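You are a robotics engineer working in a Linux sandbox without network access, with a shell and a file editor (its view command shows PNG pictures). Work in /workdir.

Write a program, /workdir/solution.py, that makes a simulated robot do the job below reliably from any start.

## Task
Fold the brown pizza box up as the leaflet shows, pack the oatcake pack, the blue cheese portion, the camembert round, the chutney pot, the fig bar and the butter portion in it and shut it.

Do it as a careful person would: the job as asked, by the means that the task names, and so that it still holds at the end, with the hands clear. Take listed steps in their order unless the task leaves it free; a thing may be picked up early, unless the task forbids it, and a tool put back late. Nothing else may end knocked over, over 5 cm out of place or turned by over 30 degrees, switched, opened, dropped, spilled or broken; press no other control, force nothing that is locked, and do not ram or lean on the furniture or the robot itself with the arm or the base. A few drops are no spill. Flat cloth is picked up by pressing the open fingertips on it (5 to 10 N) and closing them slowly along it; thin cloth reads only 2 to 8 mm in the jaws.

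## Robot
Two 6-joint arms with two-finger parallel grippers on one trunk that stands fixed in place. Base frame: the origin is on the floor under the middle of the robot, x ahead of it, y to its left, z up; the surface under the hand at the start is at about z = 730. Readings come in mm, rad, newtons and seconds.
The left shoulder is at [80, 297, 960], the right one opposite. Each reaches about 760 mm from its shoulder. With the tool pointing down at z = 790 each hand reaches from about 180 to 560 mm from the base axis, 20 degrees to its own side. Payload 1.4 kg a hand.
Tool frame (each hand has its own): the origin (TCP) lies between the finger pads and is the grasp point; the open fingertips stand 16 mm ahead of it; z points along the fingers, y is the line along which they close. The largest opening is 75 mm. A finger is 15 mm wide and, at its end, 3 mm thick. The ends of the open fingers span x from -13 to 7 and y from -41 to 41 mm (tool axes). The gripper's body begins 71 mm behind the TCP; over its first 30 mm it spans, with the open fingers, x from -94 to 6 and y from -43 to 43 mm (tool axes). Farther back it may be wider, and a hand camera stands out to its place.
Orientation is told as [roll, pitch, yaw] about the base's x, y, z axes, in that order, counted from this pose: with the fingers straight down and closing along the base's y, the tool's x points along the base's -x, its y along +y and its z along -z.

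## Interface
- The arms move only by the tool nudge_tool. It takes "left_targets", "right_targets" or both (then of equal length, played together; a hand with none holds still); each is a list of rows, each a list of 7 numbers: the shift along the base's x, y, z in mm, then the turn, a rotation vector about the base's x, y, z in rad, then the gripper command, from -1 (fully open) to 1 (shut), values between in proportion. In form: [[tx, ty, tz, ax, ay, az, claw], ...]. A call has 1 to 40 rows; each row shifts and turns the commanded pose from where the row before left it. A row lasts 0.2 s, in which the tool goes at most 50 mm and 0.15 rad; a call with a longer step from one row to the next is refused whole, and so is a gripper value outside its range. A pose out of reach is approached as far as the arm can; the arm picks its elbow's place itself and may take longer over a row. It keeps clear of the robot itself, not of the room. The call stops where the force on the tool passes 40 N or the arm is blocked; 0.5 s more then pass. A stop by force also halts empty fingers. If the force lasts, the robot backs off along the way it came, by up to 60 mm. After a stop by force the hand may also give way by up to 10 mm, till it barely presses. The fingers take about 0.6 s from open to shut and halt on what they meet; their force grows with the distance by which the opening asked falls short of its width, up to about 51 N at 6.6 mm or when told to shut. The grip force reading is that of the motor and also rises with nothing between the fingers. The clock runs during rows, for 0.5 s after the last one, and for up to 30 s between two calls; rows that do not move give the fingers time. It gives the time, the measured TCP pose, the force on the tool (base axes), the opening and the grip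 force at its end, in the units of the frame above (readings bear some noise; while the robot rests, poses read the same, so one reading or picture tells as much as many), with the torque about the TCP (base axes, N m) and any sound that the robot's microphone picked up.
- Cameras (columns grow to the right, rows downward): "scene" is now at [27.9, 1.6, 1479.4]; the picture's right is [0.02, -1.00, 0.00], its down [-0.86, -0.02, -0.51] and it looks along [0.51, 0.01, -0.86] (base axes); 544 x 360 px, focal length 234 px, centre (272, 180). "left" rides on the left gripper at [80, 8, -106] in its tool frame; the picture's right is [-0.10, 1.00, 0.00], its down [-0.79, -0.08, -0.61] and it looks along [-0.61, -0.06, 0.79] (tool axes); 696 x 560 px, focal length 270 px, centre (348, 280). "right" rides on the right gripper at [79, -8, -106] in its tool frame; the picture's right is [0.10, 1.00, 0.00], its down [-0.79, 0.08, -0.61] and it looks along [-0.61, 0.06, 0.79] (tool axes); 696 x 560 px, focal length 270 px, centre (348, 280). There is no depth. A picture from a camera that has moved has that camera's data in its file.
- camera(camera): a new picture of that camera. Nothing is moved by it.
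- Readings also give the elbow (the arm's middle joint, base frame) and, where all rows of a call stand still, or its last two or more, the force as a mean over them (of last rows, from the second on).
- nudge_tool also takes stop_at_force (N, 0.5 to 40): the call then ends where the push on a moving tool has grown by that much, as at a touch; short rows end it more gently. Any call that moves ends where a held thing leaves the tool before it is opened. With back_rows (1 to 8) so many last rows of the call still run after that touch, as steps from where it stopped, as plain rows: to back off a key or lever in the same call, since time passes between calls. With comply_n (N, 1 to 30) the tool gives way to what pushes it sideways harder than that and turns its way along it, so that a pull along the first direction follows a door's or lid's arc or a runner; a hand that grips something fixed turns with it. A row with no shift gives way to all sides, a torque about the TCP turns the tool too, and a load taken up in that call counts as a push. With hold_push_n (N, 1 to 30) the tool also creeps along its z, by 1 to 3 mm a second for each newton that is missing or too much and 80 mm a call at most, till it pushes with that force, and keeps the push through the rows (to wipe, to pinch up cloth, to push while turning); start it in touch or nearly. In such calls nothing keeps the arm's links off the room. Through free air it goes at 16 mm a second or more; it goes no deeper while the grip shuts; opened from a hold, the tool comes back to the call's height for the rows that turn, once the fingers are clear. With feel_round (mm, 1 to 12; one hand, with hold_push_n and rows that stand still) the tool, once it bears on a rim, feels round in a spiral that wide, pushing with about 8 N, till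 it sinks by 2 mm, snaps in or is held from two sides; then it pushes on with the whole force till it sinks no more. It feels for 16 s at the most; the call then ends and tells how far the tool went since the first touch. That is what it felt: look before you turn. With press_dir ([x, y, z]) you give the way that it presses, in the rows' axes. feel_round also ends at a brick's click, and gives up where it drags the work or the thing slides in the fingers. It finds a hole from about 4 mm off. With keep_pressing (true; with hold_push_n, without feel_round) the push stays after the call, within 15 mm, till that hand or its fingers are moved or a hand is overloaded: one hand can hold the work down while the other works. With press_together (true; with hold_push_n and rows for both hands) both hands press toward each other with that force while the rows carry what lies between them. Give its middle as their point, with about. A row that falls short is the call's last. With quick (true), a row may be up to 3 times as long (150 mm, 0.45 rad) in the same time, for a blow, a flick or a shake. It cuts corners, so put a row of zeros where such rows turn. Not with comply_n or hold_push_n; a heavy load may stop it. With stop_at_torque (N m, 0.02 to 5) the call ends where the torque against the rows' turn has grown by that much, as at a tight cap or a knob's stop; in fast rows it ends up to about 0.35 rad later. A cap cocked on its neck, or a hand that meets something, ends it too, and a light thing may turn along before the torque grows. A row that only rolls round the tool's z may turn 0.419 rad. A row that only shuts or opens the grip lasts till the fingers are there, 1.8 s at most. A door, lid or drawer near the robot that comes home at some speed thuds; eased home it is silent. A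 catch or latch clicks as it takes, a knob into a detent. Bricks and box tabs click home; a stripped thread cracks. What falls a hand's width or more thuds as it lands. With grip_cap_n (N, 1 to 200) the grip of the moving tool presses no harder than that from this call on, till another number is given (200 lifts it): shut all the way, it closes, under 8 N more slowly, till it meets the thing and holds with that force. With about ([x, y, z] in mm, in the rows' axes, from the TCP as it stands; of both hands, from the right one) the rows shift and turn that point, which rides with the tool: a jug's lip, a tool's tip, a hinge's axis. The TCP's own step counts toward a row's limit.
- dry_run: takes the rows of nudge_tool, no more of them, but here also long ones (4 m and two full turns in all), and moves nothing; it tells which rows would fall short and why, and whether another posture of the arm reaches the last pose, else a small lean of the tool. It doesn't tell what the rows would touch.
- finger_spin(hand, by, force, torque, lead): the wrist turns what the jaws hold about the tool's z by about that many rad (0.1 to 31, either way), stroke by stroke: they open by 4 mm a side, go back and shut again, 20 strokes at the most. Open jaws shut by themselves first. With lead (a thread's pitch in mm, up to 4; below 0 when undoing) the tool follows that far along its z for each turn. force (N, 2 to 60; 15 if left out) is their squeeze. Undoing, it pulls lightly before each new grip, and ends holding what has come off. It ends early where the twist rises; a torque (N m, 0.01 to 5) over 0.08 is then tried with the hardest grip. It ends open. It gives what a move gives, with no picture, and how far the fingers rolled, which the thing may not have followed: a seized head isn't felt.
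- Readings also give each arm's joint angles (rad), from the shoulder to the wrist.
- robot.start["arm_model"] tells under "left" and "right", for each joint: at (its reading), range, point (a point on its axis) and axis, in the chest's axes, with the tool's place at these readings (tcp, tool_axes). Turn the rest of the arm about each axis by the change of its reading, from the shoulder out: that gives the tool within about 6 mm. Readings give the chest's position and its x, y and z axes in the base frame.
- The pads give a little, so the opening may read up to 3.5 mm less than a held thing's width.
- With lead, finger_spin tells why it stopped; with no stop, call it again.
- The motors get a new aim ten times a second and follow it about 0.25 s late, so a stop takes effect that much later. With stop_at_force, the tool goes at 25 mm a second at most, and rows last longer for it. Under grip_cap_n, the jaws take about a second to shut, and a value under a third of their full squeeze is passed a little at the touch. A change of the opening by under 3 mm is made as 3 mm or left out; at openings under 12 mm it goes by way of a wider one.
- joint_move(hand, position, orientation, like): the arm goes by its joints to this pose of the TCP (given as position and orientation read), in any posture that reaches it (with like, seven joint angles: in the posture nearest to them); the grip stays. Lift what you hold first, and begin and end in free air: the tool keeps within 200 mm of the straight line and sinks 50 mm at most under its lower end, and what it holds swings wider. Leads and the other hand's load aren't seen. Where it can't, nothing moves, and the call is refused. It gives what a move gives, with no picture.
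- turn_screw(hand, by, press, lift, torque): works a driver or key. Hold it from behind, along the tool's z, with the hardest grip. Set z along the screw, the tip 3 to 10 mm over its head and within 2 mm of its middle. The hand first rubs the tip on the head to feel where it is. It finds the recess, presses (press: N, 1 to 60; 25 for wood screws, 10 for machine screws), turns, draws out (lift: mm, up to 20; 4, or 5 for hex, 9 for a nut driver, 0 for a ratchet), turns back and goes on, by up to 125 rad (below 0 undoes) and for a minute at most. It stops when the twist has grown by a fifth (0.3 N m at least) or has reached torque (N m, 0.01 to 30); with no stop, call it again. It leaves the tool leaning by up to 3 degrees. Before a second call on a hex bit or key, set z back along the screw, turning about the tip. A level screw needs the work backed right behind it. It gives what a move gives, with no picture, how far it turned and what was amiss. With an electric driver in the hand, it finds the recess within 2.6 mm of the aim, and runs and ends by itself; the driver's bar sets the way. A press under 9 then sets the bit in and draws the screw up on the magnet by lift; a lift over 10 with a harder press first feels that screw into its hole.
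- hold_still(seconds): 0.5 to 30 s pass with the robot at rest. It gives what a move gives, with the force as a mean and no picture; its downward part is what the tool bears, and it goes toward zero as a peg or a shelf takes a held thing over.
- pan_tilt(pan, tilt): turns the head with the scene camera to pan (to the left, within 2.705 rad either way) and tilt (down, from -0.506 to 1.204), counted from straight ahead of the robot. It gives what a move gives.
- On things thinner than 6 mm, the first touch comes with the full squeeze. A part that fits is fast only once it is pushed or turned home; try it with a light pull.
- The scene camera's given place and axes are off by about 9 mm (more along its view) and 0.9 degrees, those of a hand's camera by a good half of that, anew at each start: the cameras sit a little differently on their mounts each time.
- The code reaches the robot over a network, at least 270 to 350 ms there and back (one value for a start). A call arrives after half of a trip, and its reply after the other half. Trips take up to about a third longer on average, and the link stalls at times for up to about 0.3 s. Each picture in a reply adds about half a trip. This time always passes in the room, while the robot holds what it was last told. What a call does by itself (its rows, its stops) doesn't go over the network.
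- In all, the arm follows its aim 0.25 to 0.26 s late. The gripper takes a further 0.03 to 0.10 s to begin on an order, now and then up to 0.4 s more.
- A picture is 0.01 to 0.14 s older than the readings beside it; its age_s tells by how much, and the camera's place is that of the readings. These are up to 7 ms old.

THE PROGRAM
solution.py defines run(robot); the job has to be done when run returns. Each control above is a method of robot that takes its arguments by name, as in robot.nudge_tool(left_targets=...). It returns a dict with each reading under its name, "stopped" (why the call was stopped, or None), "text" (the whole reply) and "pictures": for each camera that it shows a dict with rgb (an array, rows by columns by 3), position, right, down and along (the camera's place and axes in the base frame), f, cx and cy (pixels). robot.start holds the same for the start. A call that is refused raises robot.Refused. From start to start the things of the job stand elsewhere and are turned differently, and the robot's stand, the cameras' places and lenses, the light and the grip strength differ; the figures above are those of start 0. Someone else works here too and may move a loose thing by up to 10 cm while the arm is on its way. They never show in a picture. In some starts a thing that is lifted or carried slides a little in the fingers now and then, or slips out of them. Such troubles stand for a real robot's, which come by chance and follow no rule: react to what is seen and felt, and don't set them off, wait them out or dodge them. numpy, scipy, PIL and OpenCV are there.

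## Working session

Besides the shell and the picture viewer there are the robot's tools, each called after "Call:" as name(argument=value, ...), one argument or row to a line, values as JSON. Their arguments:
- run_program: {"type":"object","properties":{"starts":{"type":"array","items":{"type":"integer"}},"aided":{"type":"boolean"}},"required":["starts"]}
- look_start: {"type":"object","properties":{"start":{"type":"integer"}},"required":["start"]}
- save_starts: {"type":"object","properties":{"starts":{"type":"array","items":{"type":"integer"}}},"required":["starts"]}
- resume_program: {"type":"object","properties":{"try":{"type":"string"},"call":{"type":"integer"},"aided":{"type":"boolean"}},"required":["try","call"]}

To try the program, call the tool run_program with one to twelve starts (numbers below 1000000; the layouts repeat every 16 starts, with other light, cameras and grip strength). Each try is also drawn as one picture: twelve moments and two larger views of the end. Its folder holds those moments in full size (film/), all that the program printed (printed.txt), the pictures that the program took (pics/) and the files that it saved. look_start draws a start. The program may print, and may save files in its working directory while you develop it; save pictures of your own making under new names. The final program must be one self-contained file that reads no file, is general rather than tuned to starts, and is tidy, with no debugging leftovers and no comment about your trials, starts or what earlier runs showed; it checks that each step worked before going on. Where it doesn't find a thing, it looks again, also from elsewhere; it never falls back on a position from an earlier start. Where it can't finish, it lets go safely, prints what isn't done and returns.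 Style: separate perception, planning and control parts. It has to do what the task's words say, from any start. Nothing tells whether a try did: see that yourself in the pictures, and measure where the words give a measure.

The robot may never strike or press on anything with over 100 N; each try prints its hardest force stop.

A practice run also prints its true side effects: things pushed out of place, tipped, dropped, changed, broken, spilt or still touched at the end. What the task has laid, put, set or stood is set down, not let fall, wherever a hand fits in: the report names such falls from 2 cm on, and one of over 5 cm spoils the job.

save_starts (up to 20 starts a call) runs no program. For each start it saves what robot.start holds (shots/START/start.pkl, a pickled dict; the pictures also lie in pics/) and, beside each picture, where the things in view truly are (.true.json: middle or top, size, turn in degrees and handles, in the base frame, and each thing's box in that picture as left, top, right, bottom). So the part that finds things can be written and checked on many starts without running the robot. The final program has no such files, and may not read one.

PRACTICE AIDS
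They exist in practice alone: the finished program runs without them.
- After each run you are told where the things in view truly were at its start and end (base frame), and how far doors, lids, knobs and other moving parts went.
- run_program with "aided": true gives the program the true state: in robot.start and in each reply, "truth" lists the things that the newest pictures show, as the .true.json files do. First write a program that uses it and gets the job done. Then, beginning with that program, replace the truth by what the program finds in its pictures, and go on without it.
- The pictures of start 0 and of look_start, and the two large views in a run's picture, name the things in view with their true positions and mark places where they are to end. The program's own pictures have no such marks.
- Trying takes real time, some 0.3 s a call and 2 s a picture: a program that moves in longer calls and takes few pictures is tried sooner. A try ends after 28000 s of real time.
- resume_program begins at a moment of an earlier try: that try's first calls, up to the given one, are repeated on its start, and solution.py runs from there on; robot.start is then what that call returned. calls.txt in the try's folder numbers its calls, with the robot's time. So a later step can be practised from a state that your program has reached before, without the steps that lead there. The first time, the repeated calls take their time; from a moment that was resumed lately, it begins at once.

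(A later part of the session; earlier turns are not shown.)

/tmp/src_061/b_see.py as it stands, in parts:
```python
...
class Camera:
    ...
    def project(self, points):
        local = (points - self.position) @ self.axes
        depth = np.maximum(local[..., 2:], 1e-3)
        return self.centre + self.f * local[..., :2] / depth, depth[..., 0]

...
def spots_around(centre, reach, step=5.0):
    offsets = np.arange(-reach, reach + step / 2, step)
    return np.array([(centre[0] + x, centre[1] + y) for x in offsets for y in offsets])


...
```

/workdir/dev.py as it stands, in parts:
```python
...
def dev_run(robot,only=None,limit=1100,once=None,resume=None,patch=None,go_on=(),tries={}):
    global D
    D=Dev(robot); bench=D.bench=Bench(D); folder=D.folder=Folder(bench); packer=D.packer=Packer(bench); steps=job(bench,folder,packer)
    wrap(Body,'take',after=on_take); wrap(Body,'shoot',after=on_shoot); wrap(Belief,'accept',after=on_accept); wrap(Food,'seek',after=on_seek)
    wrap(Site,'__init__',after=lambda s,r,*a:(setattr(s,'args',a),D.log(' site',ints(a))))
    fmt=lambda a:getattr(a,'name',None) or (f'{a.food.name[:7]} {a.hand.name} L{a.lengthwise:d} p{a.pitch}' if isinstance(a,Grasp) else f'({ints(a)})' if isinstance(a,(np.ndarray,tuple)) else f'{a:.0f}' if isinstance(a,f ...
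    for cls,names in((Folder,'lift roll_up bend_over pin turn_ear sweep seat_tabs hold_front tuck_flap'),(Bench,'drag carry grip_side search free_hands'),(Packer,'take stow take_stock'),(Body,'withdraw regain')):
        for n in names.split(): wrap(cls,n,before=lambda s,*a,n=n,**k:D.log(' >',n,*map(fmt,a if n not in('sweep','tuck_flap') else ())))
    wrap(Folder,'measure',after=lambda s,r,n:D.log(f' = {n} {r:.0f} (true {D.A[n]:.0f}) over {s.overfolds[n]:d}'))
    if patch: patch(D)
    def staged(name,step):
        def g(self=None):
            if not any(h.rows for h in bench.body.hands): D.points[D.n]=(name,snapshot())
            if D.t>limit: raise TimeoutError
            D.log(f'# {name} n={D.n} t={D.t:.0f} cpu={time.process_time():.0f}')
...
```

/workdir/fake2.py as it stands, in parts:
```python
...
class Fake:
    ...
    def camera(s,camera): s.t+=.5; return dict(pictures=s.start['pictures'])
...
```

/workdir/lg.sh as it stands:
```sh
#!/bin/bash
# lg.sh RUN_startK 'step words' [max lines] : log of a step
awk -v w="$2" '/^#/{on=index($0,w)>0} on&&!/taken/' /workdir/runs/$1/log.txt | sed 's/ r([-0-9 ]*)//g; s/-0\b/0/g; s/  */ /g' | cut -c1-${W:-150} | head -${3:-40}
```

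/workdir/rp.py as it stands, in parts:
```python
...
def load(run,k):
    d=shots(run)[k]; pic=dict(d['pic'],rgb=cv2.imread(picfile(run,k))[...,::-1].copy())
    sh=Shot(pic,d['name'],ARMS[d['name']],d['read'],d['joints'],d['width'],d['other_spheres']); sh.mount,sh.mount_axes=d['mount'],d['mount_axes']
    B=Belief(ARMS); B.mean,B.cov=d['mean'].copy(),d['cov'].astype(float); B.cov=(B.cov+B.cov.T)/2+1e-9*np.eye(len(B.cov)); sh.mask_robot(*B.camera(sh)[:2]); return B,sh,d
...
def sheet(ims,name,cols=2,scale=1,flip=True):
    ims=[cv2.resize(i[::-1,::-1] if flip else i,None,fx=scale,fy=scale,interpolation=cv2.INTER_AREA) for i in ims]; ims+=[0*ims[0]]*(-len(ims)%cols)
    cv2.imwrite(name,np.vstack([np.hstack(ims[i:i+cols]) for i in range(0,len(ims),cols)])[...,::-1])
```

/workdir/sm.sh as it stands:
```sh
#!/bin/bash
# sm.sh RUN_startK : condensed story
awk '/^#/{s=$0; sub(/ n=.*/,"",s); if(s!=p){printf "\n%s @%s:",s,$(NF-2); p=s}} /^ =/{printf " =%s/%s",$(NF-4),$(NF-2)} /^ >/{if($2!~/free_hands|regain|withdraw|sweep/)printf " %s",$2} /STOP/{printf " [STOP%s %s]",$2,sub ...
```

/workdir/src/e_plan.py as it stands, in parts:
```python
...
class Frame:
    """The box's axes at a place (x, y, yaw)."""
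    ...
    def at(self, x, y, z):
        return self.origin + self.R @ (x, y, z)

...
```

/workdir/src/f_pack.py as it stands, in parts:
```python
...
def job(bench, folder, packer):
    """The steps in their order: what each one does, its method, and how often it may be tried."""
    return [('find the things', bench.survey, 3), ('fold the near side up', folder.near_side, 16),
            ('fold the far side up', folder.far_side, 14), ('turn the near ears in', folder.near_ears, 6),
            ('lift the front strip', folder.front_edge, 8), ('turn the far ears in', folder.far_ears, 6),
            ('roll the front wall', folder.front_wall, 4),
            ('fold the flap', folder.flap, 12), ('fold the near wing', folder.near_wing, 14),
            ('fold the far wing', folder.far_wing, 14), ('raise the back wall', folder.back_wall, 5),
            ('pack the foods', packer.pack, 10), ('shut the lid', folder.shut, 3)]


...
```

```bash
cd /workdir; for s in 97 98 109; do echo "=== $s"; W=150 ./lg.sh 062_start$s "raise the back" 32 | grep -v "^ >"; done; for s in 101 103 106; do echo "=== $s"; W=135 ./lg.sh 062_start$s "shut" 22 | grep -v "^ >"; done
```

```text
=== 97
# raise the back wall n=266 t=752 cpu=17
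 267 755s R(-1 -201 79) e(-1 -1 -3) f(0 1 3) w60 g0 | [423 -190 -1]
 268 look48 r ok 0.77/33 (419 -192 -1) err(-4 -2 0) | [423 -190 -1]
 269 756s | [423 -190 -1]
 270 760s L(-5 92 82) e(0 -3 4) f(0 0 -2) w44 g0 | [423 -190 -1]
 271 look49 l ok 0.77/62 (419 -192 -1) err(-4 -2 0) rim+7 inner-4 FFE-8 | [423 -190 -1]
 272 765s L(-5 95 28) e(0 0 2) f(0 0 -2) w9 g60 | [423 -193 -1 t1]
 273 766s L(-5 95 29) e(0 0 3) f(0 0 -11) w9 g60 | [423 -193 -1 t1]
 274 773s R(-92 -299 20) e(0 2 -2) f(0 -1 -1) w3 g21 | [423 -194 -1 t1]
 275 777s R(-101 -87 198) e(-9 -34 1) f(-1 8 2) w3 g20 | rim=84 inner=97 lid=-11 NW=86 [418 -190 -4 t3]
 276 782s L(-5 99 29) e(0 4 3) f(0 -1 -13) w9 g60 R(-101 -86 197) e(-9 -33 1) f(-1 8 2) w3 g18 | [418 -189 -4 t3]
 277 786s R(-91 -184 196) e(1 3 -1) f(-1 0 4) w26 g0 | NW=89 [423 -194 -1 t2]
 278 789s L(-2 95 71) e(3 0 -5) f(0 0 2) w40 g0 | rim=82 [423 -194 -1]
# raise the back wall n=278 t=789 cpu=17
 279 792s R(-150 -121 150) e(0 -1 0) f(0 0 -1) w60 g0 | [423 -194 -1]
 280 look50 r ok 0.88/126 (415 -192 -1) err(-8 2 0) rim+5 FFE-8 | [423 -194 -1]
=== 98
# raise the back wall n=278 t=791 cpu=18
 279 795s R(-1 -200 78) e(-1 0 -4) f(0 0 2) w60 g0 | [452 -92 0]
 280 look53 r ok 0.78/32 (450 -92 -1) err(-2 0 -1) FW+4 | [452 -92 0]
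 281 796s | [452 -92 0]
 282 800s L(-2 89 83) e(3 -6 5) f(0 0 -4) w45 g0 | [452 -92 0]
 283 look54 l ok 0.74/60 (449 -92 0) err(-3 0 0) rim+4 FW+4 | [452 -92 0]
 284 804s L(-6 94 26) e(-1 -1 0) f(0 0 -2) w9 g54 | [452 -96 -1 t1]
 285 806s L(-6 95 28) e(-1 0 2) f(0 0 -10) w9 g53 | [452 -96 -1 t1]
 286 813s R(-93 -301 18) e(-1 -1 -4) f(0 0 1) w3 g19 | NW=89 [451 -96 -1 t1]
 287 817s R(-102 -91 202) e(-10 -38 6) f(-1 6 -3) w3 g15 | front=90 rim=85 inner=96 lid=-9 NBE=89 NW=86 [447 -90 -4 t3]
 288 822s L(-6 101 28) e(-1 6 2) f(0 -1 -12) w9 g53 R(-102 -90 202) e(-10 -37 5) f(-1 6 -3) w3 g15 | [448 -90 -4 t3]
 289 826s R(-92 -185 194) e(0 2 -3) f(-1 0 6) w26 g0 | lid=-1 NBE=85 NW=89 [453 -94 -1 t1]
 290 829s L(-4 94 73) e(1 -1 -3) f(0 0 2) w40 g0 | rim=83 [453 -95 -1]
# raise the back wall n=290 t=829 cpu=18
 291 833s R(-149 -122 149) e(1 -2 -1) f(0 0 -1) w60 g0 | [453 -95 -1]
 292 look55 r ok 0.72/61 (450 -92 -1) err(-3 3 0) rim+4 | [453 -95 -1]
=== 109
# raise the back wall n=309 t=858 cpu=18
 310 861s R(0 -200 80) e(0 0 -2) f(0 0 0) w60 g0 | [423 -89 0]
 311 look54 r ok 0.86/45 (420 -92 -1) err(-3 -3 -1) flap+4 | [423 -89 0]
 312 863s | [423 -89 0]
 313 866s L(-7 95 80) e(-2 0 2) f(0 0 -1) w44 g0 | [423 -89 0]
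 314 look55 l ok 0.80/83 (420 -91 -1) err(-3 -2 -1) FFE-5 | [423 -89 0]
 315 871s L(-5 95 27) e(0 0 1) f(0 0 -1) w9 g54 | [424 -90 0 t1]
 316 872s L(-4 95 28) e(1 0 2) f(0 0 -12) w9 g54 | [424 -90 0 t1]
 317 879s R(-90 -300 20) e(2 1 -2) f(0 0 0) w3 g10 | NW=89 [424 -90 0 t1]
 318 883s R(-97 -88 203) e(-5 -35 6) f(-1 6 -2) w3 g15 | lid=-6 NW=86 [421 -87 -2 t3]
 319 888s L(-5 98 28) e(0 3 2) f(0 -1 -12) w9 g54 R(-97 -87 203) e(-5 -34 6) f(-1 5 -3) w3 g14 | [421 -86 -2 t3]
 320 892s R(-91 -183 196) e(1 4 -1) f(-1 0 4) w26 g0 | [425 -89 0 t1]
 321 894s L(-3 94 74) e(2 -1 -2) f(0 0 2) w40 g0 | inner=94 [424 -88 0]
# raise the back wall n=321 t=894 cpu=18
 322 898s R(-150 -120 150) e(0 0 0) f(0 0 -1) w60 g0 | [424 -88 0]
 323 look56 r ok 0.86/123 (420 -87 0) err(-4 1 0) FFE-5 | [424 -88 0]
=== 101
# shut the lid n=358 t=972 cpu=29
 359 976s L(-4 97 71) e(1 2 -7) f(0 0 4) w45 g0 | [409 -52 4]
 360 look71 l ok 0.72/68 (405 -51 4) err(-4 1 0) | [409 -52 4]
 361 982s L(-3 95 26) e(2 0 0) f(0 0 -1) w9 g50 | [409 -51 5]
 362 984s L(-7 51 26) e(-2 -5 0) f(0 -2 1) w9 g50 | [411 -93 5 t1]
 363 985s L(-5 96 28) e(0 1 2) f(0 0 -10) w9 g50 | [411 -94 5]
 364 993s R(-12 -102 190) e(-2 1 -1) f(1 1 0) w0 g38 | lid=6 [414 -76 6]
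 365 996s L(-3 111 28) e(2 16 2) f(-1 -1 -12) w9 g50 R(0 -47 144) e(10 -16 -7) f(0 7 -4) w0 g39 | lid=20 [414 -76 6]
 366 1000s L(0 126 62) e(0 1 -5) f(0 1 2) w0 g39 | back=90 [412 -62 4]
 367 1002s R(-14 -29 113) e(-4 -5 -10) f(1 3 -4) w0 g39 | lid=13 NBE=90 [410 -38 2]
 368 1004s R(-19 -38 81) e(-9 -11 -15) f(1 3 -4) w0 g38 | [410 -38 2]
 369 1005s R(-22 -53 58) e(-12 -13 -18) f(1 2 -5) w0 g38 | back=79 lid=9 [410 -37 2]
 370 1007s R(-41 -59 36) e(-31 -10 -30) f(0 2 -4) w0 g38 | back=76 [410 -37 2]
 371 1009s L(-1 68 74) e(-1 -9 7) f(0 0 0) w0 g39 | [410 -37 2]
 372 1012s L(1 125 63) e(1 0 -4) f(-2 3 1) w0 g38 R(-52 -64 29) e(-42 -15 -36) f(0 2 -5) w0 g38 | [410 -37 2]
 373 1014s R(-52 -59 22) e(-42 -14 -32) f(0 1 -4) w0 g39 | back=81 [410 -37 2]
 374 1015s R(-64 -59 12) e(-54 -18 -42) f(0 2 -6) w0 g39 | [410 -37 2]
 375 1021s | [410 -37 2]
 376 1025s L(1 170 110) e(1 0 0) f(-1 1 1) w60 g0 R(-9 -92 141) e(1 -1 -3) f(-2 -1 5) w0 g39 | back=71 [413 -35 3]
# shut the lid n=377 t=1025 cpu=30
=== 103
# shut the lid n=375 t=1002 cpu=30
 376 1007s L(-6 96 71) e(-1 1 -7) f(0 0 1) w44 g0 | [454 -105 -1]
 377 look71 l ok 0.72/69 (452 -105 -1) err(-2 0 0) NS-4 | [454 -105 -1]
 378 1011s L(-4 95 29) e(1 0 3) f(0 0 -2) w9 g58 | [454 -106 -1 t1]
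 379 1013s L(-5 93 29) e(0 -2 3) f(0 0 -12) w9 g58 | [454 -106 -1 t1]
 380 1020s R(-14 -103 188) e(-4 1 -3) f(2 2 -1) w0 g44 | lid=6 [454 -106 -1 t1]
 EXTRA 381 the left forearm leant on something, up to 8 N 
 381 1023s L(-3 97 28) e(2 2 2) f(-1 1 -13) w9 g58 R(-15 -35 159) e(-5 -4 8) f(5 10 -13) w0 g44 | lid=29 flap=60 [455 -102 -2]
 EXTRA 382 the left forearm leant on something, up to 8 N 
 382 1027s L(0 128 64) e(0 3 -3) f(1 -1 3) w0 g42 | rim=85 lid=33 flap=66 [457 -98 -3]
 383 1028s L(0 125 67) e(0 0 0) f(0 0 0) w0 g42 | [457 -98 -3]
 384 1030s R(-14 -21 121) e(-4 3 -3) f(0 1 -3) w0 g44 | lid=46 [457 -98 -3]
 385 1032s R(-15 -31 91) e(-5 -3 -6) f(1 1 -5) w0 g45 | back=90 lid=58 [457 -98 -3]
 386 1034s R(-18 -44 67) e(-8 -4 -10) f(0 0 -5) w0 g44 | lid=76 NBE=90 [456 -98 -3]
 387 1035s R(-19 -46 59) e(-9 4 -7) f(0 1 -10) w0 g44 | lid=84 flap=58 [456 -99 -3]
 388 1038s L(-5 69 76) e(-5 -8 9) f(0 -1 -1) w0 g41 | [456 -99 -3]
 389 1040s L(-2 127 60) e(-2 2 -7) f(-1 1 1) w0 g42 R(-19 -46 57) e(-9 3 -7) f(0 1 -14) w0 g44 | flap=47 [456 -99 -3]
 390 1042s R(-18 -45 56) e(-8 0 2) f(2 4 -19) w0 g44 | lid=86 flap=38 [456 -98 -3]
 391 1044s R(-18 -47 58) e(-8 3 -8) f(-1 -1 -3) w0 g44 | [456 -98 -3]
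 392 1046s L(-7 62 80) e(-7 -15 13) f(1 0 0) w0 g42 | [456 -98 -3]
=== 106
# shut the lid n=381 t=1063 cpu=61
 382 1067s L(-3 97 80) e(2 2 2) f(0 0 -3) w44 g0 | [424 -186 -2]
 383 look81 l ok 0.73/72 (422 -185 -1) err(-2 1 1) front-8 rim+6 FFE-7 | [424 -186 -2]
 384 1071s L(-3 95 27) e(2 0 1) f(0 0 -2) w9 g54 | [425 -185 -1 t1]
 385 1073s L(-9 72 27) e(-4 -6 1) f(0 -1 2) w9 g54 | [418 -209 -2 t2]
 386 1075s L(-6 95 28) e(-1 0 2) f(0 0 -10) w9 g54 | [419 -209 -2]
 387 1082s R(-13 -103 186) e(-3 1 -4) f(1 1 1) w0 g40 | lid=6 [419 -209 -2]
 388 1085s L(-6 96 28) e(-1 1 2) f(0 1 -11) w9 g54 R(-12 -26 151) e(-2 5 -1) f(0 0 -1) w0 g41 | lid=36 flap=85 [419 -209 -2]
 389 1090s L(-1 128 63) e(-1 3 -4) f(1 0 3) w0 g38 | inner=96 lid=34 [419 -202 -2]
 390 1091s L(-1 124 69) e(-1 -1 2) f(0 0 1) w0 g38 | [419 -202 -2]
 391 1093s R(-15 -19 120) e(-5 5 -3) f(0 0 -2) w0 g40 | lid=47 NW=86 [419 -202 -2]
 392 1094s R(-16 -27 91) e(-6 1 -6) f(0 0 -3) w0 g41 | lid=59 [419 -202 -2]
 393 1096s R(-18 -40 66) e(-8 -1 -10) f(0 -1 -4) w0 g40 | back=90 lid=76 NBE=90 [419 -202 -2]
 394 1098s R(-18 -42 65) e(-8 7 -1) f(0 1 -12) w0 g41 | [419 -202 -2]
 395 1100s L(23 88 88) e(23 11 21) f(0 -13 -6) w0 g39 | back=86 lid=81 flap=80 [420 -203 -3]
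 396 1103s L(1 128 61) e(1 3 -6) f(-1 0 0) w0 g39 R(-17 -44 65) e(-7 4 1) f(1 3 -18) w0 g40 | [420 -203 -3]
 397 1105s R(-17 -41 56) e(-7 4 2) f(2 3 -20) w0 g40 | back=91 lid=87 flap=30 [420 -203 -3]
 398 1106s R(-18 -41 56) e(-8 0 1) f(2 5 -25) w0 g40 | flap=20 [420 -203 -3]
 399 1112s | flap=9 [420 -203 -3]
 400 1116s L(-3 171 112) e(-3 1 2) f(0 0 0) w60 g0 R(-7 -91 144) e(3 0 0) f(-2 -1 4) w0 g40 | lid=56 flap=33 NW=83 [421 -202 -2]
```

```bash
cd /workdir; W=135 ./lg.sh 062_start104 "shut" 70 | tail -n +26 | grep -v "^ >"; for s in 96 97 98 99 100 101 102 103 104 105 106 109; do echo "$s $(grep site runs/062_start$s/log.txt) $(W=400 ./sm.sh 062_start$s | grep -E "flap|wing" | sed 's/# fold the //; s/@t=//' | tr '\n' '|')"; done
```

```text
 366 1024s L(0 128 61) e(0 3 -6) f(0 0 1) w0 g44 R(-21 -50 56) e(-11 -1 -9) f(-1 1 -12) w0 g40 | [423 -86 -3]
 367 1026s R(-20 -48 55) e(-10 -3 1) f(2 5 -20) w0 g39 | [423 -86 -3]
 368 1028s R(-20 -48 55) e(-10 -7 0) f(2 7 -26) w0 g40 | lid=87 flap=30 [423 -85 -3]
 369 1034s | flap=22 [423 -85 -2]
 370 1037s L(1 171 110) e(1 1 0) f(0 0 0) w60 g0 R(-10 -91 142) e(0 0 -2) f(-2 -2 4) w0 g39 | back=54 lid=56 flap=46 [426 -83 -2]
# shut the lid n=371 t=1037 cpu=30
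 372 1041s R(-140 -474 200) e(-3 1 0) f(0 0 1) w0 g39 | [426 -83 -2]
 373 1044s L(-7 95 80) e(-2 0 2) f(0 0 0) w45 g0 | [426 -83 -2]
 374 look68 l ok 0.86/78 (424 -81 -2) err(-2 2 0) | [426 -83 -2]
 375 1049s L(-2 97 27) e(3 2 1) f(0 0 -3) w9 g58 | NBE=87 [426 -80 -2 t1]
 376 1051s L(0 96 28) e(5 1 2) f(0 0 -13) w9 g58 | [426 -80 -2 t1]
 377 1058s R(-15 -102 189) e(-5 1 -1) f(1 2 -1) w0 g40 | [426 -80 -2 t1]
 378 1061s L(1 105 27) e(6 10 1) f(-1 0 -13) w9 g58 R(-11 -33 164) e(-1 -2 12) f(4 9 -10) w0 g40 | lid=62 [431 -68 0]
 379 1065s L(0 129 64) e(0 4 -3) f(1 -1 2) w0 g42 | FW=88 [433 -62 -1]
 380 1066s L(0 126 68) e(0 1 1) f(0 -1 0) w0 g42 | [433 -62 -1]
 381 1068s R(-4 -18 144) e(6 6 20) f(3 6 -12) w0 g39 | [437 -47 -3]
 382 1070s R(1 -16 132) e(11 12 36) f(6 8 -20) w0 g39 | lid=60 NW=86 FW=86 [440 -40 -3]
 383 1072s R(9 -31 110) e(19 8 33) f(5 7 -22) w0 g39 | back=68 [440 -40 -3]
 384 1074s R(12 -50 85) e(22 -1 19) f(2 7 -22) w0 g39 | NBE=118 FBE=118 [440 -40 -3]
 385 1076s L(-2 71 73) e(-2 -6 6) f(1 -2 0) w0 g42 | back=70 lid=58 [440 -39 -3]
 386 1078s L(-1 127 62) e(-1 2 -5) f(0 0 1) w0 g42 R(9 -62 67) e(19 -13 3) f(-1 5 -16) w0 g39 | [440 -39 -3]
 387 1080s R(10 -60 67) e(20 -15 12) f(2 8 -23) w0 g39 | [440 -39 -3]
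 388 1082s R(6 -60 63) e(16 -19 8) f(2 9 -28) w0 g39 | back=72 [440 -38 -3]
 389 1087s | [440 -36 -3]
 390 1091s L(-2 172 108) e(-2 2 -2) f(0 0 0) w60 g0 R(-10 -90 143) e(0 1 -1) f(-2 -2 4) w0 g39 | lid=55 [437 -34 -4]
 392 1095s L(-6 195 135) e(-1 2 -4) f(0 0 1) w75 g0 | back=53 [437 -34 -4]
 393 1099s R(-25 -100 179) e(-3 -1 -2) f(0 -1 2) w75 g0 | [437 -34 -4]
 394 1102s L(-140 449 201) e(-3 3 1) f(1 0 2) w75 g0 | NBE=86 FBE=86 [437 -34 -4]
 395 1106s R(-144 -486 199) e(-4 -2 -1) f(0 0 1) w75 g0 | [437 -34 -4]
96  site 292 638 54 flap @n=169: =0/0 lift =8/11 roll_up =29/31 bend_over =87/85|near wing @n=197: =-0/0 lift =16/13 roll_up =15/34 lift =2/40 roll_up [STOP233 the held thing left th] =37/60 carry grip_side =35/60 bend_over =90/90|far wing @n=250: =-0/0 lift =17/11 carry grip_side =17/11 roll_up =32/31 bend_over =92/89|# shut the lid @n=376: hold_front tuck_flap hold_front [REJ403 0.46/-4] search [REJ407 0.44/-16] [REJ409 0.42/-27] [INT hold_front box not where expected ['hold_front:1681', 'confirm:1199']]|
97  site 238 584 -58 flap @n=173: =0/0 lift =9/11 roll_up =26/27 bend_over =86/86|near wing @n=200: =-0/1 lift =10/12 roll_up =37/32 bend_over [STOP222 the force on the tool ] =38/35 carry grip_side =38/35 bend_over =92/91|far wing @n=238: =0/0 lift =11/10 carry grip_side =11/10 roll_up =32/30 bend_over =92/89|
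98  site 342 725 115 flap @n=186: =0/0 lift =12/13 roll_up =33/35 bend_over =87/85|near wing @n=214: =-0/0 lift =23/14 bend_over [STOP230 the held thing left th] =29/22 carry grip_side =30/22 bend_over =92/91|far wing @n=246: =0/-1 lift [STOP252 the arm was blocked (h] =19/12 carry grip_side =20/12 roll_up [STOP267 the arm was blocked; t] =34/31 bend_over =94/90|
99  site 242 560 68 flap @n=195: =0/0 lift =14/13 roll_up =36/35 bend_over =86/85|near wing @n=224: =-0/0 lift =22/13 roll_up =36/31 bend_over =85/88|far wing @n=253: =0/0 lift [STOP259 the arm was blocked (h] =12/12 carry grip_side =12/12 roll_up [STOP274 the arm was blocked (h] =34/32 bend_over [STOP281 the held thing left th] =33/31 bend_over =92/88|# shut the lid @n=381: hold_front [387 the left forearm leant on something, up to 7 N ] [388 the left forearm leant on something, up to 6 N ] tuck_flap hold_front tuck_flap|
100  site 338 650 78 flap @n=217: =0/0 lift =10/10 roll_up =26/27 bend_over =88/85|near wing @n=245: =-0/0 lift =21/13 roll_up =32/27 bend_over =89/89|far wing @n=273: =0/0 lift =10/7 carry grip_side =10/7 roll_up [STOP292 the arm was blocked; t] =17/10 lift =18/14 roll_up =37/34 bend_over =89/89|# shut the lid @n=422: hold_front tuck_flap hold_front tuck_flap|
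101  site 194 544 54 flap @n=171: =0/0 lift =12/14 roll_up =33/32 bend_over =86/85|near wing @n=198: =-0/1 lift [STOP203 the force on the tool ] =18/1 roll_up =20/8 roll_up =29/23 bend_over =85/87|far wing @n=233: =-0/0 carry grip_side =-0/0 lift =16/10 roll_up [STOP251 the arm was blocked (h] =32/31 bend_over =93/89|# shut the lid @n=358: hold_front tuck_flap hold_front [REJ380 0.41/-22] search [INT hold_front box not where expected ['hold_front:1681', 'confirm:1199']]|
102  site 342 692 -11 flap @n=185: =0/0 lift =5/11 roll_up =33/31 bend_over =88/86|near wing @n=214: =-0/0 lift =16/13 roll_up =36/31 bend_over =93/91|far wing @n=242: =0/-0 lift =4/6 carry grip_side =5/6 roll_up =29/26 bend_over =93/90|# shut the lid @n=365: hold_front tuck_flap hold_front tuck_flap|
103  site 340 674 36 flap @n=185: =-0/0 lift =11/10 roll_up =29/30 bend_over =88/85|near wing @n=212: =-0/0 lift =17/14 roll_up [STOP230 the held thing left th] =20/29 roll_up =41/42 bend_over =86/88|far wing @n=251: =0/1 lift =10/11 carry grip_side =9/11 roll_up =33/32 bend_over =93/90|# shut the lid @n=375: hold_front [381 the left forearm leant on something, up to 8 N ] [382 the left forearm leant on something, up to 8 N ] tuck_flap hold_front tuck_flap [STOP420 the force on the tool ]|
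104  site 292 622 52 flap @n=169: =-0/0 lift =16/13 roll_up [STOP187 the held thing left th] =30/31 bend_over =83/85|near wing @n=198: =-0/1 lift =24/14 bend_over [STOP213 the held thing left th] [REJ217 0.35/-37] search =24/24 carry grip_side =25/24 bend_over =91/92|far wing @n=234: =0/-0 lift =9/11 carry grip_side =9/11 roll_up [STOP252 the arm was blocked (h] =34/34 bend_over =93/90|# shut the lid @n=344: hold_front [350 the left forearm leant on something, up to 4 N ] tuck_flap hold_front tuck_flap|
105  site 242 602 -57 flap @n=177: =0/0 lift =3/13 roll_up =33/33 bend_over =88/85|near wing @n=205: =0/0 lift =24/14 bend_over =20/10 roll_up =24/24 bend_over =86/86|far wing @n=241: =0/0 carry grip_side =0/0 lift =11/9 roll_up [STOP259 the arm was blocked (h] =28/24 bend_over =92/89|# shut the lid @n=368: hold_front tuck_flap hold_front tuck_flap|
106  site 242 538 -67 flap @n=169: =0/0 lift [REJ180 0.16/-31] search [REJ184 0.27/-24] search [INT measure box not recognised ['measure:1351', 'inspect:1192']] [REJ188 0.28/-32] search [REJ192 0.24/-28] search [INT measure box not recognised ['measure:1351', 'inspect:1192']] =15/13 roll_up =34/35 bend_over =88/85|near wing @n=212: =-0/0 lift =25/14 bend_over [STOP227 the held thing left th] [REJ231 0.28/-52] search =22/18 carry grip_side =24/18 bend_over =86/83|far wing @n=247: =0/0 lift [STOP254 the arm was blocked (h] =11/11 carry grip_side =10/11 roll_up [STOP267 the arm was blocked; t] =34/32 bend_over =93/90|# shut the lid @n=381: hold_front tuck_flap hold_front [409 the left forearm leant on something, up to 8 N ] tuck_flap|
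109  site 268 556 65 flap @n=196: =0/0 lift =12/11 roll_up =31/32 bend_over =88/85|near wing @n=224: =-0/0 lift =23/13 bend_over =20/10 carry grip_side =20/10 roll_up =36/30 bend_over =92/91|far wing @n=264: =0/-0 lift =10/8 roll_up [STOP278 the arm was blocked (h] =17/10 carry grip_side =16/10 lift [STOP290 the arm was blocked (h] =20/16 roll_up =39/37 bend_over =93/90|
```

```bash
cd /workdir; cat > /tmp/t2.py <<'EOF'
import sys; sys.path.insert(0,'/workdir')
from rp import *
ims=[]
for run,k in(('062_start104',67),('062_start104',69),('062_start101',71),('062_start96',72)):
    B,sh,d=load(run,k); Fr=Frame(B.place); cam=B.camera(sh)[0]; pts=np.array([Fr.at(*s,52) for s in spots_around((0,0),80,16)])
    im=sh.rgb.copy()
    for u,v in cam.project(pts)[0]: cv2.circle(im,(int(u),int(v)),1,(255,0,0),-1)
    ims.append(im)
sheet(ims,'/tmp/v.png',2,.75)
EOF
python3 /tmp/t2.py; awk '/^# raise/{on=1} /^# shut/{on=0} on' runs/062_start101/log.txt | sed 's/ r([-0-9 ]*)//g; s/-0\b/0/g; s/  */ /g' | awk '/^#|^ >|STOP|INTERR|EXTRA/{print substr($0,1,110);next} {match($0,/\[[-0-9 t]*\]$/); b=substr($0,RSTART,RLENGTH); if(RSTART&&b!=p){print substr($0,1,130)}; if(RSTART)p=b}' | head -50; grep -o "NW=[0-9]*\|^# [a-z ]*" runs/062_start96/log.txt | tail -22 | tr '\n' ' '
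```

```text
# raise the back wall n=262 t=749 cpu=18
 263 752s R(1 -201 78) e(1 -1 -4) f(0 1 2) w60 g0 | [424 -88 0]
 > hold_front
 > regain left
 268 762s L(-6 91 27) e(-1 -4 1) f(0 0 -2) w9 g50 | [424 -92 0 t1]
 271 775s R(-97 -84 203) e(-5 -31 6) f(-1 5 -3) w3 g15 | rim=84 inner=96 lid=-4 [421 -89 -2 t3]
 272 780s L(-6 98 29) e(-1 3 3) f(0 -1 -13) w9 g49 R(-98 -83 203) e(-6 -30 6) f(-1 4 -3) w2 g14 | [422 -88 -2 t3]
 273 784s R(-92 -186 194) e(0 1 -3) f(-1 1 6) w26 g0 | lid=-1 [424 -90 -1 t1]
 274 786s L(-4 95 71) e(1 0 -5) f(0 0 3) w40 g0 | [424 -90 -1]
# raise the back wall n=274 t=786 cpu=19
# pack the foods n=276 t=790 cpu=19
 > take_stock
 > take oatcake right L1 p15
 > stow oatcake right L1 p15 (51 -39)
 > take chutney left L1 p25
 > stow chutney left L1 p25 (0 -39)
 > take butter left L1 p25
 314 878s L(-72 378 72) e(0 -2 0) f(0 0 0) w75 g0 | [417 -43 -1]
 > stow butter left L1 p25 (51 33)
 > take fig bar left L0 p15
 > stow fig bar left L0 p15 (-51 -39)
 333 919s L(-48 -46 55) e(3 -6 20) f(1 -1 -6) w30 g6 | [417 -43 0]
 335 922s L(-53 -39 15) e(-2 1 10) f(1 -1 -6) w30 g6 | [409 -52 4]
 > take camembe left L1 p15
 > stow camembe left L1 p15 (0 33)
 > take blue ch left L1 p15
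 > stow blue ch left L1 p15 (-51 33)
# pack the foods n=356 t=969 cpu=29
 > take_stock
# fold the near wing n NW=81 NW=150 NW=90 # fold the near wing n # fold the far wing n # fold the far wing n # fold the far wing n # fold the far wing n # fold the far wing n # raise the back wall n NW=85 NW=80 # raise the back wall n # pack the foods n # pack the foods n # pack the foods n # shut the lid n NW=78 # shut the lid n #  NW=76 
```

View /tmp/v.png

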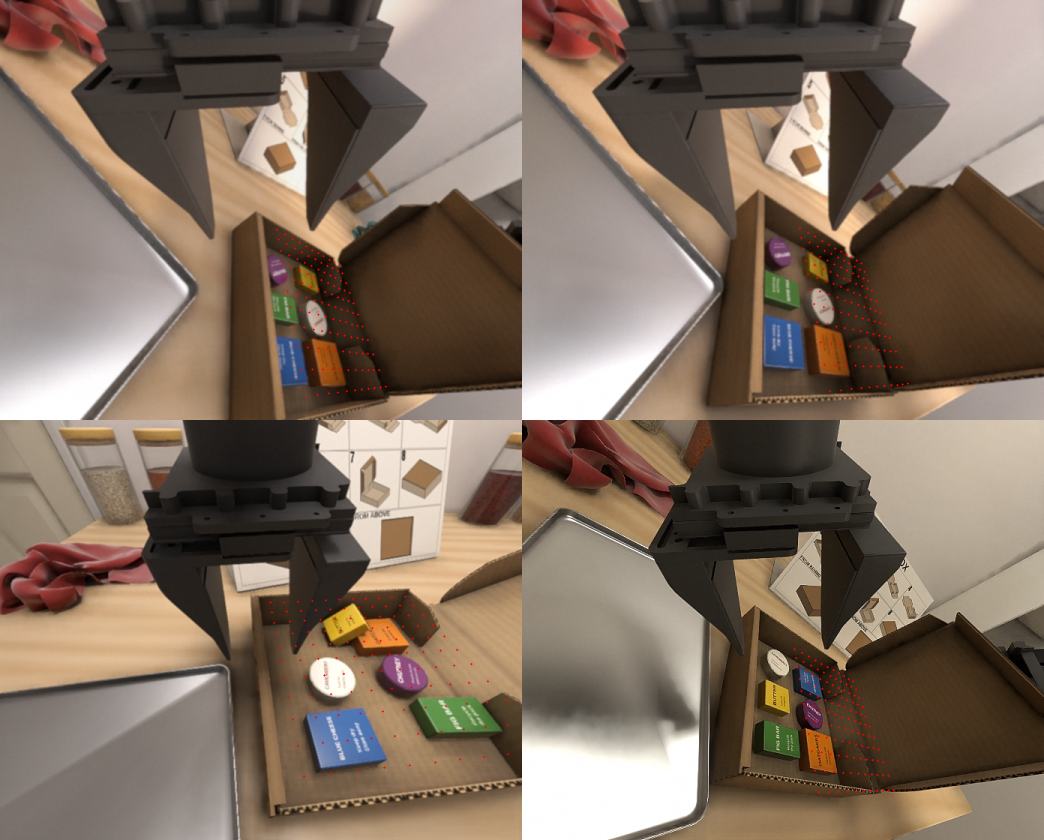

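```bash
cd /workdir; awk '$1>=309&&$1<=336' runs/062_start101/log.txt | sed 's/ r([-0-9 ]*)//g; s/-0\b/0/g; s/  */ /g' | cut -c1-130 | grep -v "^ *[a-z]" ; for s in 96 99 100 102 103 104 105 106; do echo "$s $(W=900 ./sm.sh 062_start$s | grep -E "pack" | cut -c17-)"; done; for s in 96 97 98 99 100 101 102 103 104 105 106 109; do echo "$s $(W=330 ./sm.sh 062_start$s | grep -E "side|ears|front" | sed 's/# //; s/@n=[0-9]*//; s/grip_side//g; s/turn_ear/te/g; s/fold the//; s/turn the//;s/bend_over/bo/g; s/roll_up/ru/g; s/the held thing left th/held/g; s/the arm was blocked/blk/g' | tr '\n' '|')"; done
```

```text
 309 866s L(-1 -42 39) e(-3 -1 2) f(0 0 -1) w42 g8 | [424 -90 -1]
 310 868s L(-1 -41 32) e(-4 1 -5) f(0 0 0) w42 g8 | [424 -90 -1]
 311 869s L(0 -42 32) e(-2 0 -5) f(0 0 1) w42 g8 | [424 -90 -1]
 312 872s L(-2 -40 7) e(-4 2 0) f(0 0 -3) w42 g8 | [424 -90 -1]
 313 874s L(4 -44 73) e(2 -2 -3) f(0 1 2) w51 g0 | [424 -90 -1]
 314 878s L(-72 378 72) e(0 -2 0) f(0 0 0) w75 g0 | [417 -43 -1]
 316 880s L(-72 377 34) e(-4 -2 -1) f(2 0 -5) w61 g0 | [417 -43 -1]
 317 881s L(-70 377 34) e(-2 -1 -1) f(2 0 -4) w61 g0 | [417 -43 -1]
 318 885s L(-71 378 4) e(-3 0 -3) f(-1 0 4) w42 g8 | [417 -43 -1]
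 319 889s L(57 26 82) e(3 -7 10) f(1 0 -3) w42 g8 | [417 -43 -1]
 320 look63 l REJECT 0.37/-32 (419 -74 0) err(2 -31 1) | [417 -43 -1]
 321 892s L(51 31 39) e(-3 -2 2) f(1 0 -2) w42 g8 | [417 -43 -1]
 322 893s L(53 31 38) e(-1 -2 1) f(1 0 -2) w42 g9 | [417 -43 -1]
 323 896s L(52 31 24) e(-3 -2 17) f(2 -1 -8) w42 g9 | [417 -43 -1]
 324 898s L(58 30 77) e(4 -3 1) f(-1 1 1) w52 g0 | [417 -43 -1]
 325 902s L(-150 365 71) e(-3 -2 -1) f(0 0 2) w75 g0 | [417 -43 -1]
 327 905s L(-149 367 31) e(-4 -3 -3) f(0 0 1) w48 g0 | [417 -43 -1]
 328 906s L(-148 369 31) e(-3 -1 -3) f(0 0 3) w48 g0 | [417 -43 -1]
 329 907s L(-148 369 31) e(-3 -1 -3) f(0 0 5) w48 g0 | [417 -43 -1]
 330 911s L(-150 368 3) e(-5 -2 -3) f(0 0 5) w30 g6 | [417 -43 -1]
 331 916s L(-60 -30 47) e(-9 10 -25) f(0 0 4) w30 g6 | [417 -43 -1]
 332 look65 l REJECT 0.27/-33 (407 -116 -7) err(-10 -73 -6) | [417 -43 -1]
 333 919s L(-48 -46 55) e(3 -6 20) f(1 -1 -6) w30 g6 | [417 -43 0]
 334 920s L(-51 -41 46) e(0 -1 10) f(0 0 -1) w30 g5 | [417 -43 0]
 335 922s L(-53 -39 15) e(-2 1 10) f(1 -1 -6) w30 g6 | [409 -52 4]
 336 925s L(-51 -37 72) e(0 3 -4) f(-1 1 3) w40 g0 | [409 -52 4]
96  @n=296: take_stock take stow take stow take [INT take missed the food ['take:1917']] take_stock take stow take stow take stow take stow take_stock
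99  @n=306: take_stock take stow take stow take stow take stow take stow take stow take_stock
100  @n=332: take_stock take stow take stow take stow [STOP368 the held thing left th] take_stock take stow take stow take stow take stow take_stock
102  @n=285: take_stock take stow take stow take stow take stow take stow take stow take_stock
103  @n=297: take_stock take stow take stow take stow take stow take stow take stow take_stock
104  @n=277: take_stock take stow take stow take stow take stow take stow take stow take_stock
105  @n=284: take_stock take stow take stow take stow take stow take stow take stow take_stock
106  @n=292: take_stock take [INT take missed the food ['take:1917']] take_stock take stow take stow take stow [REJ342 0.52/2] take stow take stow take stow take_stock
96  near side up : =-0/0 drag =-0/0 lift =11/10 ru =28/29 bo =83/84| far side up : =0/0 lift =8/8 carry  =7/8 ru =30/30 bo =86/88| near ears in : pin te te|lift the front strip : =0/0 lift =3/6 ru =14/18| far ears in : pin te te|roll the front wall :   [STOP155 held] seat_tabs [165 heard click, click]| near wing : =-0/0 lift =16/13 ru =15/34 lift =2/40 ru [STOP233 held] =37/60 carry  =35/60 bo =90/90| far wing : =-0/0 lift =17/11 carry  =17/11 ru =32/31 bo =92/89|raise the back wall : hold_front|shut the lid : hold_front tuck_flap hold_front [REJ403 0.46/-4] search [REJ407 0.44/-16] [REJ409 0.42/-27] [INT hold_front box not where expected ['hold_front:1681', 'confirm:1199']]|
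97  near side up : =0/0 lift =11/10 ru =31/32 bo =84/87| far side up : =-0/0 lift =6/6 carry  =5/6 ru =27/25 bo [STOP59 the force on the tool ] =37/36 bo =86/86| near ears in : pin te te|lift the front strip : =0/0 lift =0/-0 lift =4/4 ru =15/16| far ears in : pin te te|roll the front wall :   [STOP162 held] [STOP164 held] seat_tabs [169 heard click, click]| near wing : =-0/1 lift =10/12 ru =37/32 bo [STOP222 the force on the tool ] =38/35 carry  =38/35 bo =92/91| far wing : =0/0 lift =11/10 carry  =11/10 ru =32/30 bo =92/89|raise the back wall : hold_front|shut the lid : hold_front [INT out of reach ['shut:1787', 'go:868']] hold_front [367 heard thud, thud] [REJ368 0.04/-66] [370 heard thud, thud] search [REJ372 0.40/-26] [REJ374 0.42/-27] [REJ376 0.42/-17] [INT search box not found ['search:1211']]|
98  near side up : =0/0 drag =0/0 lift =0/0 ru =8/7 lift =13/12 ru =21/23 ru =23/24 drag =23/25 bo =81/83| far side up : =-0/0 lift =8/10 ru =33/31 bo =90/88| near ears in : pin te te|lift the front strip : =0/0 lift =5/8 ru =14/20| far ears in : pin te te|roll the front wall :   [STOP177 held] seat_tabs [182 heard click, click]| near wing : =-0/0 lift =23/14 bo [STOP230 held] =29/22 carry  =30/22 bo =92/91| far wing : =0/-1 lift [STOP252 blk (h] =19/12 carry  =20/12 ru [STOP267 blk; t] =34/31 bo =94/90|raise the back wall : hold_front|
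99  near side up : =-0/0 lift =9/8 ru =9/8 lift =13/13 ru =23/24 ru =34/36 bo =77/82| far side up : =0/0 lift [STOP75 blk (h] =11/11 ru =34/31 bo =90/88| near ears in : pin te te|lift the front strip : =0/0 lift =3/8 lift =10/14 ru =16/24| far ears in : carry  pin te te|roll the front wall :   [STOP186 held] seat_tabs [191 heard click, click]| far wing : =0/0 lift [STOP259 blk (h] =12/12 carry  =12/12 ru [STOP274 blk (h] =34/32 bo [STOP281 held] =33/31 bo =92/88|raise the back wall : hold_front|shut the lid : hold_front [387 the left forearm leant on something, up to 7 N ] [388 the left forearm leant on something, up to 6 N ] tuck_flap hold_front tuck_flap|
100  near side up : =0/0 drag =0/0 lift =8/10 ru =22/22 ru =30/30 bo =81/82| far side up : =0/0 lift [STOP59 blk (h] =8/9 carry  =8/9 ru =31/29 bo =89/88| near ears in : pin te te|lift the front strip : =0/0 lift =5/5 ru =13/16| far ears in : pin te te|roll the front wall :   seat_tabs   [STOP206 held] [STOP208 held] seat_tabs [213 heard click, click]| far wing : =0/0 lift =10/7 carry  =10/7 ru [STOP292 blk; t] =17/10 lift =18/14 ru =37/34 bo =89/89|raise the back wall : hold_front|shut the lid : hold_front tuck_flap hold_front tuck_flap|
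101  near side up : =-0/0 drag =-0/0 lift =7/8 ru =20/22 ru =30/32 bo =78/82| far side up : =-0/0 lift =8/8 ru =25/23 bo =88/88| near ears in : pin te te|lift the front strip : =0/0 lift =7/6 ru =14/17| far ears in : pin te te|roll the front wall :   [STOP162 held] seat_tabs [167 heard click, click]| far wing : =-0/0 carry  =-0/0 lift =16/10 ru [STOP251 blk (h] =32/31 bo =93/89|raise the back wall : hold_front|shut the lid : hold_front tuck_flap hold_front [REJ380 0.41/-22] search [INT hold_front box not where expected ['hold_front:1681', 'confirm:1199']]|
102  near side up : =0/0 drag =0/0 lift =12/9 ru [STOP40 held] =24/24 bo =81/83| far side up : =0/0 lift =6/9 ru =28/27 carry  =28/26 bo =90/88| near ears in : pin te te|lift the front strip : =0/0 lift =0/-0 lift =6/8 ru =19/20| far ears in : pin te te|roll the front wall :   [STOP175 held] [STOP177 held] seat_tabs [181 heard click, click]| far wing : =0/-0 lift =4/6 carry  =5/6 ru =29/26 bo =93/90|raise the back wall : hold_front|shut the lid : hold_front tuck_flap hold_front tuck_flap|
103  near side up : =-0/0 drag =-0/0 lift =12/11 ru [STOP34 the force on the tool ] =16/14 lift =17/18 drag =17/18 ru =31/32 bo =80/82| far side up : =-0/0 lift =8/10 ru =32/30 bo =89/88| near ears in : pin te te|lift the front strip : =0/0 lift =5/7 ru =13/17| far ears in : pin te te|roll the front wall :   [STOP173 held] seat_tabs [181 heard click, click]| far wing : =0/1 lift =10/11 carry  =9/11 ru =33/32 bo =93/90|raise the back wall : hold_front|shut the lid : hold_front [381 the left forearm leant on something, up to 8 N ] [382 the left forearm leant on something, up to 8 N ] tuck_flap hold_front tuck_flap [STOP420 the force on the tool ]|
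104  near side up : =-0/0 drag =0/0 lift =14/12 ru =23/24 ru =27/28 bo =80/82| far side up : =0/0 lift =8/11 ru =32/32 bo =87/88| near ears in : pin te te|lift the front strip : =0/0 lift =3/7 ru =13/20| far ears in : pin te te|roll the front wall :   [STOP156 held] [STOP158 held] seat_tabs [165 heard click, click]| near wing : =-0/1 lift =24/14 bo [STOP213 held] [REJ217 0.35/-37] search =24/24 carry  =25/24 bo =91/92| far wing : =0/-0 lift =9/11 carry  =9/11 ru [STOP252 blk (h] =34/34 bo =93/90|raise the back wall : hold_front|shut the lid : hold_front [350 the left forearm leant on something, up to 4 N ] tuck_flap hold_front tuck_flap|
105  near side up : =-0/0 drag =-0/0 lift =13/11 ru =21/21 ru =34/34 bo =79/82| far side up : =-0/0 lift =10/7 ru [STOP67 blk (h] =33/30 bo =89/88| near ears in : pin te te|lift the front strip : =0/0 lift =3/2 ru =14/14| far ears in : pin te te|roll the front wall :   [STOP163 held] [STOP165 held] seat_tabs [173 heard click, click]| far wing : =0/0 carry  =0/0 lift =11/9 ru [STOP259 blk (h] =28/24 bo =92/89|raise the back wall : hold_front|shut the lid : hold_front tuck_flap hold_front tuck_flap|
106  near side up : =0/0 drag =0/0 lift =14/11 ru =25/26 bo =79/80| far side up : =0/0 lift =6/9 ru [STOP60 blk (h] =30/30 carry  =30/30 bo =89/88| near ears in : pin te te|lift the front strip : =0/0 lift =4/10 ru =15/23| far ears in : pin te te|roll the front wall :   [STOP160 held] seat_tabs [165 heard click, click]| near wing : =-0/0 lift =25/14 bo [STOP227 held] [REJ231 0.28/-52] search =22/18 carry  =24/18 bo =86/83| far wing : =0/0 lift [STOP254 blk (h] =11/11 carry  =10/11 ru [STOP267 blk; t] =34/32 bo =93/90|raise the back wall : hold_front|shut the lid : hold_front tuck_flap hold_front [409 the left forearm leant on something, up to 8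 N ] tuck_flap|
109  near side up : =-0/-0 lift =0/0 ru =4/6 lift =11/11 ru =24/24 bo =81/82| far side up : =0/0 lift =0/0 ru =8/7 lift =11/11 carry  =10/11 ru =32/30 bo =88/88| near ears in : pin te te|lift the front strip : =0/0 lift =1/2 lift =6/6 ru =15/17| far ears in : pin te te|roll the front wall :   [STOP187 held] seat_tabs [192 heard click, click]| near wing : =-0/0 lift =23/13 bo =20/10 carry  =20/10 ru =36/30 bo =92/91| far wing : =0/-0 lift =10/8 ru [STOP278 blk (h] =17/10 carry  =16/10 lift [STOP290 blk (h] =20/16 ru =39/37 bo =93/90|raise the back wall : hold_front|
```

```bash
cd /workdir; for s in 96 99 105 98; do echo "== $s"; awk '/^# raise/{on=1} /^# pack/{on=0} on' runs/062_start$s/log.txt | sed 's/-0\b/0/g; s/  */ /g' | grep -E "w3 |w2 |w26|look|EXTRA" | cut -c1-190 | tail -6; done; grep -n "^28[5-9]\|^ *28[5-9]" runs/062_start98/calls.txt | cut -c1-300
```

```text
== 96
 287 look50 l ok 0.81/87 (419 -90 -1) err(-4 -1 0) | [423 -89 -1]
 290 807s R(-93 -301 18) e(-1 0 -3) r(0 0 0) f(0 0 2) w2 g18 | [422 -93 -1 t1]
 291 810s R(-96 -88 204) e(-4 -35 7) r(-10 0 2) f(-2 5 -5) w3 g18 | rim=87 inner=93 lid=-6 NW=85 [418 -89 -3 t3]
 292 815s L(-6 99 28) e(-1 4 2) r(1 0 -2) f(0 -1 -12) w9 g51 R(-96 -87 203) e(-4 -34 6) r(-9 0 2) f(-2 4 -5) w2 g17 | [419 -88 -3 t3]
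 293 819s R(-93 -184 195) e(-1 3 -2) r(1 0 1) f(-1 0 5) w26 g0 | NW=80 [425 -94 0 t1]
 296 look51 r ok 0.87/120 (419 -92 0) err(-4 0 0) | [423 -92 0]
== 99
 297 look52 l ok 0.77/92 (420 -88 -1) err(-4 -2 0) rim+9 inner-5 | [424 -86 -1]
 300 828s R(-94 -298 17) e(-2 2 -5) r(0 0 0) f(-1 0 4) w2 g18 | [424 -85 -1 t1]
 301 832s R(-93 -75 197) e(-1 -22 1) r(-6 0 1) f(-1 4 1) w3 g15 | flap=44 [423 -85 -2 t3]
 302 837s L(-5 96 27) e(0 1 1) r(0 0 -1) f(0 0 -12) w9 g53 R(-94 -75 198) e(-2 -22 1) r(-6 0 1) f(-1 4 0) w3 g14 | [423 -84 -2 t3]
 303 841s R(-91 -183 198) e(1 4 0) r(1 0 0) f(0 0 3) w26 g0 | [424 -86 -1 t1]
 306 look53 r ok 0.82/107 (419 -85 -1) err(-5 1 0) rim+8 inner-4 | [424 -86 -1]
== 105
 275 look49 l ok 0.82/86 (424 -196 -2) err(-3 -4 -1) rim+7 | [427 -192 -1]
 278 790s R(-93 -302 20) e(-1 -2 -2) r(0 0 0) f(0 1 2) w2 g20 | NW=90 [426 -196 -2 t1]
 279 794s R(-101 -85 201) e(-9 -32 4) r(-9 2 2) f(-1 7 -1) w3 g16 | rim=84 inner=97 lid=-8 flap=83 NW=86 [423 -192 -4 t2]
 280 799s L(-6 98 29) e(-1 3 3) r(1 0 -2) f(0 -1 -13) w9 g57 R(-100 -84 201) e(-8 -30 4) r(-9 2 1) f(-1 6 -2) w2 g15 | [424 -191 -4 t2]
 281 803s R(-93 -185 198) e(-1 3 1) r(1 -1 1) f(-1 0 5) w26 g0 | [428 -195 -2 t1]
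 284 look50 r ok 0.82/106 (426 -198 -2) err(-5 0 0) rim+6 | [431 -198 -2]
== 98
 283 look54 l ok 0.74/60 (449 -92 0) err(-3 0 0) rim+4 FW+4 | [452 -92 0]
 286 813s R(-93 -301 18) e(-1 -1 -4) r(0 0 0) f(0 0 1) w3 g19 | NW=89 [451 -96 -1 t1]
 287 817s R(-102 -91 202) e(-10 -38 6) r(-10 2 1) f(-1 6 -3) w3 g15 | front=90 rim=85 inner=96 lid=-9 NBE=89 NW=86 [447 -90 -4 t3]
 288 822s L(-6 101 28) e(-1 6 2) r(1 0 -2) f(0 -1 -12) w9 g53 R(-102 -90 202) e(-10 -37 5) r(-10 2 1) f(-1 6 -3) w3 g15 | [448 -90 -4 t3]
 289 826s R(-92 -185 194) e(0 2 -3) r(1 0 1) f(-1 0 6) w26 g0 | lid=-1 NBE=85 NW=89 [453 -94 -1 t1]
 292 look55 r ok 0.72/61 (450 -92 -1) err(-3 3 0) rim+4 | [453 -95 -1]
285:285 806.0 s nudge_tool
286:286 812.7 s nudge_tool
287:287 817.1 s nudge_tool
288:288 821.9 s hold_still
289:289 825.8 s nudge_tool
```

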